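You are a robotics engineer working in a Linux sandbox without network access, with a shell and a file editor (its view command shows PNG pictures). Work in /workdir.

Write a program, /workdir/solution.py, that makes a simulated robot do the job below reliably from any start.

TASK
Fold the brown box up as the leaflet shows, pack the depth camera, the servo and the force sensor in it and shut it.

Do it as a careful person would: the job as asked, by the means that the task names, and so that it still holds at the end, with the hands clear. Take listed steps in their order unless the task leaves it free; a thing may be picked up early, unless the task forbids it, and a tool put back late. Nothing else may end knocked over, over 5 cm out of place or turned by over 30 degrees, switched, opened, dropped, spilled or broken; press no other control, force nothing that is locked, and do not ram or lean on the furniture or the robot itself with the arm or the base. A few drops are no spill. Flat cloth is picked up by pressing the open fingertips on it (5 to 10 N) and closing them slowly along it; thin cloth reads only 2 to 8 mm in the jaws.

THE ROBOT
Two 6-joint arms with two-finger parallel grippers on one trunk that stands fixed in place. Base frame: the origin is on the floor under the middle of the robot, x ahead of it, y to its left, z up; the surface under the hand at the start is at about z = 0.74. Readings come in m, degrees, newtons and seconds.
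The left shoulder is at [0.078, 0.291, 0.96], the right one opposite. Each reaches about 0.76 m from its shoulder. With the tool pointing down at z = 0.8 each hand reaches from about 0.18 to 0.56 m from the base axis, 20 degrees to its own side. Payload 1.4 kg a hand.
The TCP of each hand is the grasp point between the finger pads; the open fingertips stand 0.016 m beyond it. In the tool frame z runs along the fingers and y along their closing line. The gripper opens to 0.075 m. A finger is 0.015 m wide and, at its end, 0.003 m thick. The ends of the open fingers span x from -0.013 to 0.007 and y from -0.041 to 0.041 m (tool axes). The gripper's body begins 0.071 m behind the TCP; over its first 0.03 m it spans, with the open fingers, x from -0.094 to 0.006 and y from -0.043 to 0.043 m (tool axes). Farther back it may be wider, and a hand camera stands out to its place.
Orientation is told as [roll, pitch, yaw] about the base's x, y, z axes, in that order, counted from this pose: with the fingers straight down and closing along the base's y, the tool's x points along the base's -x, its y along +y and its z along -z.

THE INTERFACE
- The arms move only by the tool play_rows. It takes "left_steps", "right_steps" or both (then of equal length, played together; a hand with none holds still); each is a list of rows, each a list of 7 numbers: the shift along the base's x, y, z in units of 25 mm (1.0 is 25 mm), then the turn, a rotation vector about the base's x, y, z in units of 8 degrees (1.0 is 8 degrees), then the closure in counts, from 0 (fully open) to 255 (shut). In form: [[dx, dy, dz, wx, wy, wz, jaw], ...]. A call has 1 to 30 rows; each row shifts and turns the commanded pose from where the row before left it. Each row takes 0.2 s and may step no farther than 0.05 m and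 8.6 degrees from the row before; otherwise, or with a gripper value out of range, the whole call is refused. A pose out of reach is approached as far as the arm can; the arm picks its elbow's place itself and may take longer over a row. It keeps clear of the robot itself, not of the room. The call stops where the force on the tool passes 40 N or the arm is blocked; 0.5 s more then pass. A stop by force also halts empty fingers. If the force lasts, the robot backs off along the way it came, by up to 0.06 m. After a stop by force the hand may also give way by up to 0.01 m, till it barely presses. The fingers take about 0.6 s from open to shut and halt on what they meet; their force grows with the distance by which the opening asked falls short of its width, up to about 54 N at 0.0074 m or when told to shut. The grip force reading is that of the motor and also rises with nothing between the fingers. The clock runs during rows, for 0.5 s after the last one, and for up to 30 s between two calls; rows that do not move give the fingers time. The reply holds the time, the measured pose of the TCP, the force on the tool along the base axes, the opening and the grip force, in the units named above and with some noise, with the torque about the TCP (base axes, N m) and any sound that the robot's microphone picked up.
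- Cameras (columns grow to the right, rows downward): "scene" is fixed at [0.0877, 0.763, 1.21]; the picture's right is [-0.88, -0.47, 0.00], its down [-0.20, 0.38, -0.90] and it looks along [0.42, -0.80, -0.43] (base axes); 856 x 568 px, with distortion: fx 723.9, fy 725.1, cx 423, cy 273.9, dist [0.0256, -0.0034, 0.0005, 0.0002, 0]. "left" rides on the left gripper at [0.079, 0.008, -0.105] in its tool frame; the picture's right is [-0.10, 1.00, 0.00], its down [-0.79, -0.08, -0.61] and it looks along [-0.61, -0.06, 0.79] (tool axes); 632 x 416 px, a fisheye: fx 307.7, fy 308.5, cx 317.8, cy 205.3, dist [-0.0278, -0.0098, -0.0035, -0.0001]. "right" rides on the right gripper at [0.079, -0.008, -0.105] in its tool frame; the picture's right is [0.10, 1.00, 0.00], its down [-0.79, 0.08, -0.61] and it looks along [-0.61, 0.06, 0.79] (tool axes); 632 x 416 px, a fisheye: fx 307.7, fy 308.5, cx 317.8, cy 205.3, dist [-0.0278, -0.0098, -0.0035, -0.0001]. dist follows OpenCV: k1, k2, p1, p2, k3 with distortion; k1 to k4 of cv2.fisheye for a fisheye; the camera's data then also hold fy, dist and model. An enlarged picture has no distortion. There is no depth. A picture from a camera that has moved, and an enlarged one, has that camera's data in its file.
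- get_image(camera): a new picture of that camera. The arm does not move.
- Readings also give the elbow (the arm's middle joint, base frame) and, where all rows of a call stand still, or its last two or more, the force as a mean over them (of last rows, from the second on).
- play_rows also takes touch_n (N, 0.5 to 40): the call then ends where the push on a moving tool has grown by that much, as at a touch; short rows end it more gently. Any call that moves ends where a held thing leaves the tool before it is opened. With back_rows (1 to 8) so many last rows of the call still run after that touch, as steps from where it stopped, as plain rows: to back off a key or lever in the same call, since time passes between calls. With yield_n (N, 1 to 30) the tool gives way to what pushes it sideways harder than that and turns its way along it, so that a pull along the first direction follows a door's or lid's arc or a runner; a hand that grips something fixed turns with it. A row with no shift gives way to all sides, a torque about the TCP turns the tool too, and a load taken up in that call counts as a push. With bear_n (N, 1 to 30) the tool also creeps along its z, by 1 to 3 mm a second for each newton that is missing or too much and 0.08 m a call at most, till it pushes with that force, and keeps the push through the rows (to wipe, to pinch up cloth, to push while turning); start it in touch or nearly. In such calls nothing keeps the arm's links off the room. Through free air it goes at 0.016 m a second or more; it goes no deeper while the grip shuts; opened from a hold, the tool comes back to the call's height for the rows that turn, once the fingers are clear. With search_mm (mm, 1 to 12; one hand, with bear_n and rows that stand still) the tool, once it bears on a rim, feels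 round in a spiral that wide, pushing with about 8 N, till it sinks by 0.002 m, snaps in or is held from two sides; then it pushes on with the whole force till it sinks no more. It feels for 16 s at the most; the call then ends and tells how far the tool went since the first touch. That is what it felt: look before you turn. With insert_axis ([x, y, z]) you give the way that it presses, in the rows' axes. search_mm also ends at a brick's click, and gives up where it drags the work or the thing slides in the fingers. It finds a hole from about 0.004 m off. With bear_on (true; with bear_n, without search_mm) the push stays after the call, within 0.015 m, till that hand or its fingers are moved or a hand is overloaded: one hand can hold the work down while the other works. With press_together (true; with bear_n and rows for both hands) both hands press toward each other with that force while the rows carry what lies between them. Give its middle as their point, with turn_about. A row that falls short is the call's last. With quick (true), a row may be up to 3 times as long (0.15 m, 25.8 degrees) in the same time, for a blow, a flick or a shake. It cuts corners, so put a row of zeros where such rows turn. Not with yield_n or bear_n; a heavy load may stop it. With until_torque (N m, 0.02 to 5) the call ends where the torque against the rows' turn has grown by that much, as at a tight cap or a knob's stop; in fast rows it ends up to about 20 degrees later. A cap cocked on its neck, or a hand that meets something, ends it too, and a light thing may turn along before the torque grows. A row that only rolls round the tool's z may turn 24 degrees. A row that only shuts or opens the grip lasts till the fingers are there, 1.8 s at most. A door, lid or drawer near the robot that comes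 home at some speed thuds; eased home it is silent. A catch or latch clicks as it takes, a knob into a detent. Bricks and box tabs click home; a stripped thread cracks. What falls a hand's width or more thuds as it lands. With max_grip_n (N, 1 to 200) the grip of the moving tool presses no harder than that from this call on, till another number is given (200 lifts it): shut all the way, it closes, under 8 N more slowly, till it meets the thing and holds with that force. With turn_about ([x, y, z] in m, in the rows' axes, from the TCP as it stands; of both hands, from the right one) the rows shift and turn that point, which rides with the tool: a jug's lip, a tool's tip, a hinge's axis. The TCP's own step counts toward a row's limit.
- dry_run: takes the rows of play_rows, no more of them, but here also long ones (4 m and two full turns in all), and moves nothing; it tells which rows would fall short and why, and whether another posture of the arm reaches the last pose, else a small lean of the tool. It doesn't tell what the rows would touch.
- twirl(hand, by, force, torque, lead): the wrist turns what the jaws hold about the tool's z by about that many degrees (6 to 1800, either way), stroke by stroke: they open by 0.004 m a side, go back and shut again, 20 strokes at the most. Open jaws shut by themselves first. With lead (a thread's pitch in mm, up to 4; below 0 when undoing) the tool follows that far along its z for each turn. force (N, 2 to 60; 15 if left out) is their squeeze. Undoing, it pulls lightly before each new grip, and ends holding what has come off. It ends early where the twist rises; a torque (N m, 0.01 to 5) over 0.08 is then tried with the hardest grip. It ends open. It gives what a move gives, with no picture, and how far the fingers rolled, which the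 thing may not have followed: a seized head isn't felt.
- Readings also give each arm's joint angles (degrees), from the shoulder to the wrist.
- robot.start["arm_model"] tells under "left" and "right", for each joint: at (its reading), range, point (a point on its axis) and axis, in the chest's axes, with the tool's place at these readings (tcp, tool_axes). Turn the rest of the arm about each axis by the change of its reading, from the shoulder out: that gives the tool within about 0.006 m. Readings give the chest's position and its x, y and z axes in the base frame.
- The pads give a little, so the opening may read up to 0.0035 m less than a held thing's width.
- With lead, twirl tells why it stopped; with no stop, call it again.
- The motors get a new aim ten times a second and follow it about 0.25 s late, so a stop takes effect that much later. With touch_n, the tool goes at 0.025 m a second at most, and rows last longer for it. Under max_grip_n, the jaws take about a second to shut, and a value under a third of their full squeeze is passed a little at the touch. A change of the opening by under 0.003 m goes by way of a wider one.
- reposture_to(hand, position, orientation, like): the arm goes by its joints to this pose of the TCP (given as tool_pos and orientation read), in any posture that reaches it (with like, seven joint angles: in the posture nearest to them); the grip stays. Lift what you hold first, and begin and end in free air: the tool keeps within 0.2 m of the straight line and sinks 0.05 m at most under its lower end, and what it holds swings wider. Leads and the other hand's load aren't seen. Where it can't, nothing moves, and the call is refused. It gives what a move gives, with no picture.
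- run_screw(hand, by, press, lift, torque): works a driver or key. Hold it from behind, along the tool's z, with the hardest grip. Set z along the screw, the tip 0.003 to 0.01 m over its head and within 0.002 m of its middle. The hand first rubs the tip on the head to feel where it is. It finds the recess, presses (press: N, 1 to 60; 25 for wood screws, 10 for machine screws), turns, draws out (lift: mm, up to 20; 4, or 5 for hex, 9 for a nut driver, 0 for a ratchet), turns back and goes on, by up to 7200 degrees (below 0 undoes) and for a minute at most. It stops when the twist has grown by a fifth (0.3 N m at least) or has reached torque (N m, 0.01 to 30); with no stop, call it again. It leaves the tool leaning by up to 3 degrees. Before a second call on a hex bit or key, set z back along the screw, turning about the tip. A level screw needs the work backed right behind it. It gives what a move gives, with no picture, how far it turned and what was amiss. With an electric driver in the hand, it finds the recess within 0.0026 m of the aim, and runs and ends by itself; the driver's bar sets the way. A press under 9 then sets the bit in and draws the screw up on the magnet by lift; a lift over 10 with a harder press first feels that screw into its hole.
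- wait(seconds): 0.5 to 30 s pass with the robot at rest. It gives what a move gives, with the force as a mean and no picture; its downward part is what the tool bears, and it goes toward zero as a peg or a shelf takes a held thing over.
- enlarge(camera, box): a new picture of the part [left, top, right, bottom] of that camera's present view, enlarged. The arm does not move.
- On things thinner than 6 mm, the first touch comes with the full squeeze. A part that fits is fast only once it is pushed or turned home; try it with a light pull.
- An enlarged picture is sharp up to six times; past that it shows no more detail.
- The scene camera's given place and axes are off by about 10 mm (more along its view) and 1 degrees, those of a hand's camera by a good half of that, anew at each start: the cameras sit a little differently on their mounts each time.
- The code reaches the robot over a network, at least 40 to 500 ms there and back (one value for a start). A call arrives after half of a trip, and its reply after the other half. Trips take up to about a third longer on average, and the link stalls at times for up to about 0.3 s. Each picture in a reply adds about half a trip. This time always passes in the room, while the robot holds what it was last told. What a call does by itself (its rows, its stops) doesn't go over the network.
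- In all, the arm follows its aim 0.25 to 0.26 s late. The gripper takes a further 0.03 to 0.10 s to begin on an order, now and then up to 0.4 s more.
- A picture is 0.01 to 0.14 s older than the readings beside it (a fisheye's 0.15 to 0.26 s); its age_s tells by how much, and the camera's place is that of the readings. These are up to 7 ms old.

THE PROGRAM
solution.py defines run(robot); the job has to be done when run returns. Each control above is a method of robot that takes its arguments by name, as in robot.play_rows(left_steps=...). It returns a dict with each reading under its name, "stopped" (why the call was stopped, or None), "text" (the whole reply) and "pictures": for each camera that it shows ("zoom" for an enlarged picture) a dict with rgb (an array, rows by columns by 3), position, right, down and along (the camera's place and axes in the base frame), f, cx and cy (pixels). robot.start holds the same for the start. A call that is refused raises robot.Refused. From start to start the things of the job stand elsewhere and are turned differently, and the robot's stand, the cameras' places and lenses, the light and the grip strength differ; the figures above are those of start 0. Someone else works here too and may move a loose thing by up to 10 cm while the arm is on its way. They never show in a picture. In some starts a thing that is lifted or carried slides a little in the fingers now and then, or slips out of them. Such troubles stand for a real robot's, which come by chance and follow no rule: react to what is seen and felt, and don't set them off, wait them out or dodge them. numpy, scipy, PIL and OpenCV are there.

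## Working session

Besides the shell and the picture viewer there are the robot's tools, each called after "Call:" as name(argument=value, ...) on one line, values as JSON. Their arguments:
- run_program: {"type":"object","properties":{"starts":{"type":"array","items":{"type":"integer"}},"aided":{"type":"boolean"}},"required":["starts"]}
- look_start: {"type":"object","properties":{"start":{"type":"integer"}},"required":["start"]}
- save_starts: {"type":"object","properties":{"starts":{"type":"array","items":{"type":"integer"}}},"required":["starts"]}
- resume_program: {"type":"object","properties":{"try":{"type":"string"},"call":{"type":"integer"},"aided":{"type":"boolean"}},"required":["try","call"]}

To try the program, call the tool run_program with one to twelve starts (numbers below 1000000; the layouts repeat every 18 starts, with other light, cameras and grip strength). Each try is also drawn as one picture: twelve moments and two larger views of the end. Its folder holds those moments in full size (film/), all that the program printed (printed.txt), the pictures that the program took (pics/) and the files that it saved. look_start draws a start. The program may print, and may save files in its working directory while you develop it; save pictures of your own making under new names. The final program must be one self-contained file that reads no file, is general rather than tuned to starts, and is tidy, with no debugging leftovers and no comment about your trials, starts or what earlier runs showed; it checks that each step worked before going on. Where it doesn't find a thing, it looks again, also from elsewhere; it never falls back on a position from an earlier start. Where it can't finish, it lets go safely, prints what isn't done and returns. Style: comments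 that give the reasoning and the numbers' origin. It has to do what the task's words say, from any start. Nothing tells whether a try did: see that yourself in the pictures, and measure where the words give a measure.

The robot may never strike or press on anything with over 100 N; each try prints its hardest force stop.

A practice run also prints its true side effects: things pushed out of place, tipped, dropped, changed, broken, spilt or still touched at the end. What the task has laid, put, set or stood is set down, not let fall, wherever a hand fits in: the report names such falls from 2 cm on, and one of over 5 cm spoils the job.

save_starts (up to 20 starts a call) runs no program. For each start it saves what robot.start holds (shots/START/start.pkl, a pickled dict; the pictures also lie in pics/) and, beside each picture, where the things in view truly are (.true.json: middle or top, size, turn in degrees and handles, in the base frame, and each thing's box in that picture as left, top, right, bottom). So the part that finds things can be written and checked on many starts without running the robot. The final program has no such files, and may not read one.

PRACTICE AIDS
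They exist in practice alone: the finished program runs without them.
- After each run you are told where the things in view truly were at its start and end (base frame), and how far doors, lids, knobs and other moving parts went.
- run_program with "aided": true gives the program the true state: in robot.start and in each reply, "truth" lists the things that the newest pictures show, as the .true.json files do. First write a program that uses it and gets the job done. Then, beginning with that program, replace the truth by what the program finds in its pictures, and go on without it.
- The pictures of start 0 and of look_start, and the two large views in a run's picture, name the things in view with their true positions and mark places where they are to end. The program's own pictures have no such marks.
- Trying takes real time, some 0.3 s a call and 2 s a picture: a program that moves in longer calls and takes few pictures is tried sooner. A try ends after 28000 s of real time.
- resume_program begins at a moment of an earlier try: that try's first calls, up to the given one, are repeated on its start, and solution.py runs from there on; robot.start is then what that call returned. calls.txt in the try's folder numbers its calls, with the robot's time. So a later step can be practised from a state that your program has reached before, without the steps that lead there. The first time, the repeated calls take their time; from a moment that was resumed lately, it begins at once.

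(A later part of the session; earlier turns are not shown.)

```bash
cd /workdir && ls && wc -l src/*.py
```

```text
cal11.pkl
cal2.pkl
cal6.pkl
cam.py
dev.py
ed.py
fake.py
flatfit.py
kin.py
lay.py
lg
log.txt
mk.py
mont.py
off.py
old
pics
prim.py
prim2.py
runs
s1.py
shots
sm
solution.py
src
start0
t10.py
t11.py
t2.py
t4.py
t7.py
t8.py
t9.py
uses
v
x
  167 src/a_geom.py
  145 src/b_box.py
  271 src/c_track.py
  125 src/d_room.py
  186 src/e_arm.py
  134 src/f_plan.py
  224 src/g_work.py
  210 src/h_carry.py
  481 src/i_job.py
 1943 total
```

```bash
cd /workdir && cat src/i_job.py
```

```text
# ---------------------------------------------------------------- folding
# A crease that is held bent for some seconds keeps about 0.68 of what it was bent beyond
# 15 degrees. So a panel that is to stay square must be folded to about 150.
def ray(degrees):
    return np.array([cosd(degrees), sind(degrees)])


def on_inner(front, rolled, along, off):
    """(out, up) from the front crease: a point off the inner wall's outer face, when that has
    rolled by so many degrees from the front wall's plane."""
    return 45 * ray(front) + 6.7 * ray(front + 0.65 * rolled) + along * ray(front + rolled) + off * ray(front + rolled - 90)


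def on_lid(back, lid, along, off):
    """(out, up) from the back crease: a point off the lid's outer face."""
    return 45 * ray(back) + along * ray(back + lid) + off * ray(back + lid - 90)


def on_flap(back, lid, flap, along, off):
    return on_lid(back, lid, 128, 0) + along * ray(back + lid + flap) + off * ray(back + lid + flap - 90)


def stances(arms, pitches=(0, 10, 20, 30, -10, -20)):
    """Options for a hand that works across a crease: its camera to either side, and its lean along the crease."""
    return [(0.25 * abs(pitch) + 3 * (arm.pose()[0][2] > 0.9), arm, (camera, pitch))
            for arm in arms for camera in (1, -1) for pitch in pitches]


class Folder(Packer):
    def bite(self, name, to):
        """Bends a panel up from the table within one hand: one fingertip pins its parent, the
        other pad catches its edge, and the jaws close while the hand rolls inward. The opening
        limits how far in the fingertip can stand, so it takes two or three bites to reach to."""
        press, edge = 24, 'inner' if name == 'top' else name
        length = PANELS[name].length + (PANELS['inner'].length if name == 'top' else 0)
        flat = self.bent(edge) < 9
        start, roll = -2.3 * flat, 29        # at first the outer tip is the card's thickness lower

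        def inside_by():
            return min(OPEN - 6 - length * cosd(self.bent(edge)), length + 2)

        def plan(box, camera, pitch, along):
            crease, low = Crease(box, name), 1.5 + 6 * sind(abs(pitch))
            return [tip_aim(crease.point(-inside_by(), up, along), facing(crease.out, camera, -by, pitch), gap, -crease.out, -force * Z)
                    for up, by, gap, force in ((max(25, 12 + length * sind(self.bent(edge))), start, OPEN, 0),
                                               (low, start, OPEN, press), (low, roll, 60, press))]

        moving = [other for other, panel in PANELS.items() if PANELS[name].index in panel.line]
        room = 45 if name[0] == 'side' else 18
        # A finger that leans along the crease would reach a flat panel's edge only with its corner.
        options = [(cost + 0.02 * abs(along) + flat * max(0, abs(stance[1]) - 8), arm, (*stance, along))
                   for cost, arm, stance in stances(self.arms) for along in {0, room, -room}]
        action, (_, down, _) = self.alone(plan, options, moving)
        arm, (camera, pitch, _), crease = action.arm, action.settings, Crease(self.box, name)
        before, reach = self.bent(edge), inside_by()

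        def span(by):
            """The opening at which the outer pad lies on the panel, folded as far as goes with this roll."""
            fold = 80 + (to - 80) * by / roll
            return (CARD / 2 * (1 + cosd(fold)) + reach * sind(fold)) / sind(fold - by)

        def pinning(by, gap, force, torque=0.0):
            # The squeeze draws the inner fingertip toward the crease; the arm takes some of that over.
            return tip_aim(arm.tip(-crease.out), facing(crease.out, camera, -by, pitch), gap, -crease.out,
                           -force * (Z + 0.17 * crease.out), crease.axis * torque)

        self.move(arm, down.slack().moved(-Z * 2 * MM), step=15)
        down.torque = -0.3 * flat * crease.axis
        self.bear(arm, down)
        for part, squeeze in ((0, 13), (0.25, 13), (0.5, 11), (0.75, 9), (1, 7)):
            aim = pinning(roll * part or start, arm.gap, press + arm.boost, 0.1 if part else -0.2 * flat)
            aim.gap = span(roll * max(part * (before > 25), 0.3))
            self.move(arm, aim, step=8, swing=4 if before > 25 else 1.3, max_grip_n=squeeze if flat else 7)
            arm.boost += np.clip(0.6 * (press - arm.force[2]), -4, 4)
            if not part:
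                self.wait(1)
        reach = max(20, (crease.at - arm.tip(-crease.out)) @ crease.out / MM)
        folded = before > 20 and arm.gap < reach * cosd(roll) + length / 3
        if folded:
            self.move(arm, pinning(roll, span(roll), press + arm.boost, -0.1), step=3, max_grip_n=18)
        self.wait(5.5 if folded else 3.5)
        back = [pinning(roll, max(arm.gap + 4, 55), 15 + arm.boost), pinning(roll / 2, OPEN, 8), pinning(0, OPEN, 0)]
        self.move(arm, *back, back[-1].moved(Z * 0.06), step=12)
        self.look_across(arm, crease.out, [('top', 9, 3), ('inner', 8, 10)] if name == 'top' else [(name, before + 25, 35)])

    def look_across(self, arm, out, guesses):
        """Looks at a panel from beyond its edge: seen from above, that edge moves along the line of sight."""
        p, R = arm.pose()

        def plan(_, shift, yaw):
            return [Aim(p + shift * MM * out, turn(Z, yaw) @ R, OPEN)]

        options = [(abs(70 - shift - 88 * out @ turn(Z, yaw) @ R[:, 0]) / 5 + abs(yaw) / 50, arm, (shift, yaw))
                   for shift in (-20, 0, 30, 60) for yaw in (0, 25, -25, 50, -50)]
        self.travel(arm, self.choose(plan, options).aims(self.box)[0])
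        self.look(arm, guesses)

    def bent(self, name):
        """A panel's angle; the inner wall's is counted from the front wall, over the narrow top."""
        return self.angle(name) + (self.angle('top') if name == 'inner' else 0)

    def holding_spots(self, name):
        """Where the other hand can pin the blank while one works at the front or at the back."""
        if name == 'front':
            return [('back', 0, 92), ('lid', 0, 140), ('lid', 0, 180), ('lid', 0, 220)]
        return [('top', u, -116) for u in (0, 70, -70)] + [('inner', u, -150) for u in (70, -70)]

    def push_ear(self, name, to):
        """Sweeps an ear in with a pad. It pushes low, where the side wall doesn't give way."""
        end = name[0].split()[0]
        arm = self.roles()[end == 'back']

        def plan(box, ahead, lean):
            crease = Crease(box, name)
            up, inward = crease.axis * np.sign(crease.axis[2]), unit(crease.up * [1, 1, 0])
            tilt = turn(unit(cross(Z, arm.chain.point[0] - crease.at)), lean)

            def at(angle, clear=0, force=0.0):
                along, push = ray(angle) @ [crease.out, crease.up], ray(angle + 90) @ [crease.out, crease.up]
                R = (tilt @ turn(cross(Z, inward), np.interp(angle, [60, 120], [0, 8]))
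                     @ turn(cross(crease.out, inward), ahead) @ facing(cross(-crease.out, Z)))
                clear += CARD / 2 + 4 * max(0, sind(angle - 90 - ahead)) + 13 * max(0, sind(ahead - angle))
                point = crease.at + (along * (crease.length - 13) - up * 12 - push * clear - 6 * R[:, 0]) * MM
                return tip_aim(point, R, 36, -inward, push * force)

            return [at(crease.angle, 10).moved(Z * 0.05), at(crease.angle, 10),
                    *[at(angle, 0, 0.8) for angle in np.linspace(crease.angle, to, 10)[1:]],
                    at(to - 30), at(to - 55, 3), at(to - 55, 3).moved(Z * 0.05)]

        action = self.choose(plan, [(0.3 * abs(lean) + 0.05 * abs(ahead - 10), arm, (ahead, lean))
                                    for ahead in range(-40, 41, 10) for lean in (0, 6, 12, 20, 28, -6)], list(PANELS))
        self.hold_down(action, self.holding_spots(end), 22)
        aims = self.begin(action)
        self.move(arm, aims[1], step=15)
        self.settle(arm, aims[1], 2)
        self.move(arm, *aims[2:-3], step=8)
        self.wait(5)
        self.move(arm, *aims[-3:], step=15)
        self.look(arm, [(name, 80, 20), (('side', name[1]), self.angle(('side', name[1])), 4)])

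    def square_side(self, name):
        """A side that gave way under its ears is pushed a little past upright with a pad."""
        arm = self.roles()[0]

        def plan(box, camera, pitch):
            crease = Crease(box, name)
            along = -35 * np.sign(crease.axis @ box.R[0][:, 1])
            return [tip_aim(crease.point(out, up, along), facing(crease.out, camera, 0, pitch), 50, crease.out)
                    for out, up in ((28, 62), (28, 30), (-2, 30), (20, 32), (20, 65))]

        action = self.choose(plan, stances([arm]), list(PANELS))
        self.hold_down(action, self.holding_spots('front'), 22)
        aims = self.begin(action)
        self.move(arm, *aims[1:3], step=10)
        self.move(arm, *aims[3:], step=12)
        self.look(arm, [(name, 85, 6)])

    def pin_base(self, action):
        self.hold_down(action, [('base', u, v) for u in (0, 40, -40) for v in (32, 20)], 25)

    def raise_front(self):
        """A leaning finger slides under the inner wall, whose creases were bitten, and lifts both walls."""
        arm = self.roles()[0]

        def plan(box, camera, pitch):
            crease, low = Crease(box, 'front'), 3.5 + 6 * sind(abs(pitch))
            stops = [((115, 35), 0), ((108, low), 0), ((85, low), 0)] + [
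                (on_inner(front, rolled, 30, off), force) for front, rolled, off, force in (
                    (8, 22, 6, 1), (18, 26, 3, 1), (32, 32, 1.5, 1), (48, 37, 1.5, 1.3), (64, 41, 1.5, 1.6),
                    (80, 44, 1.5, 2), (60, 30, 1.5, 0), (40, 20, 3, 0))] + [((85, 75), 0), ((75, 115), 0)]
            return [tip_aim(crease.point(*at), facing(crease.out, camera, 35, pitch), OPEN, crease.out, -crease.out * force)
                    for at, force in stops]

        action = self.choose(plan, stances([arm]), list(PANELS))
        self.pin_base(action)
        aims = self.begin(action)
        self.move(arm, aims[1], step=12)
        self.settle(arm, aims[1])
        self.move(arm, *aims[2:-4], step=6)
        self.wait(4)
        self.move(arm, *aims[-4:], step=12)
        self.look(arm, [('front', 42, 15), ('top', 11, 3), ('inner', 8, 6)])

    def roll_over(self):
        """The back of the leading finger pushes the inner wall over the ears and down. Pushed
        from straight above, the narrow top's first crease bends most, as it must for the top
        to clear the ears. A hard pinch just over the base then draws the tabs into their slots."""
        arm = self.roles()[0]

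        def plan(box, camera, pitch):
            crease, low = Crease(box, 'front'), 7 + 6 * sind(abs(pitch))

            def pad(finger, at, lean, gap, out=0, down=0):
                return tip_aim(crease.point(*at), facing(crease.out, camera, lean, pitch), gap, finger * crease.out,
                               out * crease.out - down * Z)

            behind = on_inner(crease.angle, self.bent('inner'), 30, 14)
            stops = ((65, 25, 22, 45, -1, 0), (88, 30, 15, 45, -2, 1), (91, 45, 8, 45, -3, 3), (91, 62, 5, 45, -2, 4),
                     (86, 75, 0, 45, 0, 5), (85, 90, 0, 45, 0, 5), (85, 105, 0, 45, 0.5, 5), (86, 122, 0, 42, 1, 4),
                     (88, 145, 0, 34, 2, 3))
            return [pad(-1, (behind[0], max(105, behind[1] + 15)), 27, 45), pad(-1, behind, 27, 45),
                    *[pad(-1, on_inner(front, rolled, 33, 3), *rest) for front, rolled, *rest in stops],
                    pad(1, (2.5, low), 0, 27, 0, 2), pad(1, (1.5, low), 7, 0), pad(1, (1.5, low), 0, 0)]

        action = self.choose(plan, stances([arm]), list(PANELS))
        self.pin_base(action)
        aims = self.begin(action)
        self.move(arm, aims[1], step=10, max_grip_n=200)
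        self.move(arm, *aims[2:6], step=3, swing=3)
        for aim in aims[6:-2]:
            # The robot may take the wall that slips past its fingers for a lost load, and stop.
            if not self.move(arm, aim, step=1.5):
                self.move(arm, aim, step=2)
        self.clicks = 0
        self.move(arm, aims[-2], swing=1.5)
        self.move(arm, aims[-1], swing=2)
        self.wait(2)
        self.jaws(arm, arm.gap + 0.5)
        self.wait(1)
        self.jaws(arm, 0)
        # Two walls and the ear between them are under 10 mm thick.
        tight = arm.gap < 11
        here = Aim(*arm.pose(), 35)
        self.move(arm, here)
        self.move(arm, here.moved(Z * 0.09), step=15)
        try:
            self.look(arm, [('front', 89, 1.5), ('top', 82, 2), ('inner', 97, 2 if tight else 10),
                            *[(('side', s), 88, 3) for s in (1, -1)], *[(('front ear', s), 90, 1) for s in (1, -1)]])
        except Trouble:
            self.look(arm, [('front', 65, 10), ('top', 50, 4), ('inner', 55, 20)])

    def latch(self):
        """A press on the rolled wall's ridge clicks its tabs home."""
        def plan(box, camera, pitch):
            crease = Crease(box, 'front')
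            aim = tip_aim(self.ridge(box), facing(crease.out, camera, 0, pitch), 0)
            return [aim.moved(Z * 0.03), aim.pushing(-28 * Z)]

        action, (hover, press) = self.alone(plan, stances(self.roles()[:1]), list(PANELS))
        self.move(action.arm, press.slack().moved(-Z * MM), step=10)
        action.arm.pressing = True
        for force in (14, 22, 28):
            self.bear(action.arm, press.pushing(-force * Z))
            if self.clicks:
                break
        self.ease_off(action.arm)
        self.look(action.arm)

    @staticmethod
    def ridge(box):
        return box.point('top', [0, -118, 0])

    def raise_back(self):
        """One hand tips the tray up by its front wall, so that the other can get under the lid.
        That one then stays there while the tray is set down again, and pushes the back wall upright."""
        front, back = self.roles()

        def pushing(box, camera, pitch):
            crease = Crease(box, 'back')

            def at(tilt, wall, lid):
                return on_lid(tilt + wall, lid, 60, 5) + 140 * (ray(tilt) - ray(0))

            # Pushed near its crease, the lid stays almost straight, so its wings pass the back ears.
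            stops = [((235, 50), 60, 0), ((170, 38), 60, 0), ((80, 38), 60, 0), (at(25, 12, 15), 60, 0)]
            stops += [(at(tilt, wall, 13), lean, 3 * ray(tilt + wall + 105)) for tilt, wall, lean in (
                (17, 27, 56), (8, 44, 51), (0, 62, 45), (0, 78, 38), (0, 90, 32))]
            stops += [(at(0, 70, 10), 35, 0), (on_lid(40, 5, 60, 12), 50, 0), (on_lid(35, 5, 150, 25), 55, 0)]
            return [tip_aim(crease.point(*point), facing(crease.out, camera, lean, pitch), 0, None,
                            force * np.ones(2) @ [crease.out, Z]) for point, lean, force in stops]

        def tipping(box, camera, pitch):
            crease = Crease(box, 'front')
            grip = tip_aim(self.ridge(box) - Z * 13.5 * MM, facing(crease.out, camera, 0, pitch), 30)
            tipped = [Aim(crease.at + turn(crease.axis, -tilt) @ (grip.p - crease.at), turn(crease.axis, -tilt) @ grip.R, 0,
                          -force * Z, torque=crease.axis * torque) for tilt, force, torque in (
                (0, 4, 0), (12, 4, 0), (25, 4, 0), (17, 8, 0.4), (8, 8, 0.4), (0, 8, 0.4))]
            return [grip.moved(Z * 0.04), grip, *tipped]

        self.park(back)
        tip = self.begin(self.choose(tipping, stances([front]), list(PANELS)))
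        push = self.choose(pushing, stances([back]), list(PANELS)).aims(self.box)
        self.move(front, tip[1], step=12)
        self.jaws(front, 0, max_grip_n=35)
        if not 5 < front.gap < 13:
            raise Trouble('the front wall is not between the fingers')
        self.travel(back, push[0])
        self.settle(back, push[0], 2)
        self.move(front, *tip[2:5], swing=4)
        self.move(back, *push[1:4], step=10)
        for held, pushed in zip(tip[5:], push[4:]):
            self.play({front: self.way(front, [held]), back: self.way(back, [pushed])}, step=6, swing=3)
        self.move(back, *push[7:9], step=6)
        self.wait(4)
        self.move(back, *push[9:], step=10)
        here = Aim(*front.pose(), 25)
        self.move(front, here)
        self.move(front, here.moved(Z * 0.07), step=15)
        self.look(front, [('back', 45, 15), ('lid', 5, 4)])

    def shut(self):
        """One hand holds the tray by its ridge while the other folds the lid over, its lower finger
        behind the back wall. Then the first pushes the flap in behind the front wall. The flap
        was creased short of square, so it springs against that wall and keeps the lid shut."""
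        front, back = self.roles()

        def lid_pad(box, camera, pitch, point, lean, gap, force=(0, 0)):
            crease = Crease(box, 'back')
            return tip_aim(crease.point(*point), facing(crease.out, camera, lean, pitch), gap, -crease.out,
                           np.array(force) @ [crease.out, Z])

        def flap_tip(box, camera, pitch, point, lean=25, force=(0, 0), gap=0):
            crease = Crease(box, 'back')
            return tip_aim(crease.point(*point), facing(-crease.out, camera, lean, pitch), gap, None,
                           np.array(force) @ [crease.out, Z])

        def folding(box, *stance):
            wall, lid = self.angle('back'), self.angle('lid')
            lean = max(40, 100 - wall - lid)
            stops = [(on_lid(wall, lid, 150, 30), lean, 0), (on_lid(wall, lid, 60, 14), lean, 0),
                     (on_lid(66, 8, 60, 5), 42, 0, (-2, 1)), (on_lid(78, 10, 60, 5), 38, 0, (-2.5, 0)),
                     (on_lid(90, 12, 60, 5), 32, 0, (-3, -1))]
            stops += [(on_lid(90, lid, 60, off), lean, 71, (out, -3.5)) for lid, off, lean, out in (
                (24, 4, 28, -2), (35, 3, 28, -1.7), (45, 2.5, 28, -1.5), (58, 1.5, 30, -1.3), (69, 1.5, 35, -1))]
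            return [lid_pad(box, *stance, *stop) for stop in stops]

        def tucking(box, *stance):
            out = (self.ridge(box) - Crease(box, 'back').at) @ Crease(box, 'back').out / MM
            return [flap_tip(box, *stance, (out, 75), 35), flap_tip(box, *stance, (out, 46), 35, (0, -12)),
                    flap_tip(box, *stance, (out - 1, 50), 35), flap_tip(box, *stance, (-178, 72))]

        fold = self.choose(folding, stances([back]), list(PANELS))
        tuck = self.choose(tucking, stances([front]), list(PANELS), fold.balls())
        self.park(back)
        hold = self.begin(tuck)
        self.move(front, hold[1].slack().moved(-Z * MM), step=10)
        self.bear(front, hold[1])
        front.pressing = True
        box, aims = self.box, fold.aims(self.box)
        self.travel(back, aims[0])
        self.settle(back, aims[0], 1.5)
        self.move(back, aims[1], step=15, max_grip_n=200)
        self.move(back, *aims[2:-1], step=4)
        self.tracker.guess('back', 90, 2)
        self.tracker.guess('lid', 70, 10)
        # The wings must have gone in by now, or the fingertip would have been held back.
        if (back.tip(-Crease(box, 'back').out) - aims[-2].at)[2] > 10 * MM:
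            self.move(back, *[aim.slack() for aim in aims[-3::-1]], step=8)
            self.look(front, [('back', 55, 10), ('lid', 20, 12)])
            raise Trouble('the wings did not go in')
        front.pressing = False
        self.move(front, *hold[2:], step=12)
        self.move(back, aims[-1], step=4)
        self.look(front)
        seen = self.box
        wall, lid, flap = self.angle('back'), self.angle('lid'), self.angle('flap')

        def both(lower, flap, off, push, step=4):
            ahead = flap_tip(seen, *tuck.settings, on_flap(wall, lid + min(lower, 7), flap, 25, off), force=(push, 0))
            behind = lid_pad(box, *fold.settings, on_lid(90, 69 + lower, 60, 1.5), 35, 71, (-1 - 0.7 * push, push / 3 - 4))
            self.play({front: self.way(front, [ahead]), back: self.way(back, [behind])}, step=step)

        both(0, flap, 12, 0, step=10)
        for angle, push in ((flap + 5, 2), (84, 5), (95, 6.5)):
            both(0, angle, 5, push)
        both(78 - lid, 92, 5, 6)
        both(82 - lid, 92, 22, 0, step=8)
        both(86 - lid, 70, 28, 0, step=8)
        self.wait(3)
        self.press_lid(front, seen, tuck.settings)
        off = lid_pad(box, *fold.settings, on_lid(90, 86, 62, 3), 32, OPEN)
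        self.move(back, off, off.moved(0.05 * (Z + Crease(box, 'back').out)), step=8)
        self.ease_off(front)
        self.move(front, Aim(*front.pose(), OPEN).moved(Z * 0.05))
        self.look(front, [('back', 88, 2), ('lid', 88, 8), ('flap', 87, 2)])

    def press_lid(self, arm, box, stance):
        """With one fingertip on the lid and the other on the ridge, the lid goes down just flush."""
        crease = Crease(box, 'front')
        aim = tip_aim(self.ridge(box), facing(crease.out, stance[0], 0, stance[1]), 14, crease.out).moved(-crease.out * 2 * MM)
        self.move(arm, aim.moved(Z * 0.025), step=12)
        self.move(arm, aim.moved(-Z * MM), step=5)
        self.bear(arm, aim.pushing(-14 * Z))
        arm.pressing = True
        self.wait(4)


# ---------------------------------------------------------------- the job
class Job(Folder):
    def step(self, what, done, act, tries=3):
        """Repeats act, which is told how often it was tried before, till done() holds."""
        self.undone = what
        for tried in range(tries):
            if done():
                return
            try:
                act(tried)
            except (Trouble, self.robot.Refused) as trouble:
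                print(f'{what}: {trouble}; looking again')
                self.recover()
        if not done():
            raise Trouble('it did not work')

    def let_go(self):
        for arm in self.arms:
            if arm.grip > 3 and arm.gap > 2:
                self.play({arm: [(arm.q, min(OPEN, arm.gap + 15))]})
            arm.pressing = arm.pose()[0][2] < 0.85
            self.ease_off(arm)

    def recover(self):
        self.let_go()
        if self.edge is not None:
            self.look_round()
            if self.off_place() > 45 and self.angle('back') < 8 and self.folding:
                self.drag()

    def lay_out(self):
        self.folding = False
        self.step('find the blank', lambda: self.edge is not None, lambda _: self.survey())
        self.place = self.work_place()
        for name in THINGS:
            self.step(f'find the {name}', lambda: name in self.things, lambda _: self.look_round(), 2)
        for name in THINGS:
            self.step(f'set the {name} aside', lambda: name not in self.things or not self.in_the_way(name, self.things[name]),
                      lambda _: self.set_aside(name), 5)
        self.step('lay the blank straight', lambda: self.off_place() < 20, lambda _: self.drag(), 5)
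        self.folding = True

    def sides(self):
        for s in (1, -1):
            self.step('fold a side up', lambda: self.angle(('side', s)) > 80,
                      lambda tried: self.bite(('side', s), 156 + 4 * (self.angle(('side', s)) > 74)), 8)

    def ears(self):
        for name in [(ear, s) for ear in ('back ear', 'front ear') for s in (1, -1)]:
            # An ear short of square overhangs its wall's crease, and that wall then jams on it.
            self.step('fold an ear in', lambda: self.angle(name) > 84.5, lambda tried: self.push_ear(name, 153 + 3 * tried), 4)
        for name in (('side', 1), ('side', -1)):
            self.step('square a side', lambda: self.angle(name) > 79, lambda _: self.square_side(name))

    def front_wall(self):
        self.step('crease the inner wall', lambda: self.bent('inner') > 12.5, lambda _: self.bite('top', 100), 5)
        self.step('raise the front wall', lambda: self.angle('front') > 30, lambda _: self.raise_front())

    def inner_wall(self):
        self.step('roll the inner wall over', lambda: self.bent('inner') > 168 and self.angle('front') > 82,
                  lambda _: self.roll_over())
        self.step('click the tabs home', lambda: self.clicks > 0, lambda _: self.latch())

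    def wings(self):
        for s in (1, -1):
            self.step('fold a wing in', lambda: self.angle(('wing', s)) > 86,
                      lambda _: self.bite(('wing', s), 161 + 3 * (self.angle(('wing', s)) > 78)), 6)
        self.step('fold the flap in', lambda: self.angle('flap') > 48, lambda _: self.bite('flap', 110), 5)

    def back_wall(self):
        self.step('raise the back wall', lambda: self.angle('back') > 35, lambda _: self.raise_back())

    def contents(self):
        for name in list(THINGS)[::-1]:
            self.step(f'pack the {name}', lambda: self.packed(name),
                      lambda _: self.pack(name) if name in self.things else self.look_round(), 7)

    def lid(self):
        self.step('shut the lid', lambda: self.angle('back') + self.angle('lid') > 174, lambda _: self.shut())


def run(robot):
    job = Job(robot, robot.start)
    try:
        for stage in (job.lay_out, job.sides, job.ears, job.front_wall, job.inner_wall, job.wings, job.back_wall,
                      job.contents, job.lid):
            stage()
        print('The box is folded, packed and shut.')
    except (Trouble, robot.Refused) as trouble:
        print(f'Not done: {job.undone} ({trouble}), nor what comes after that.')
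    job.let_go()
    job.park(*job.arms)
```

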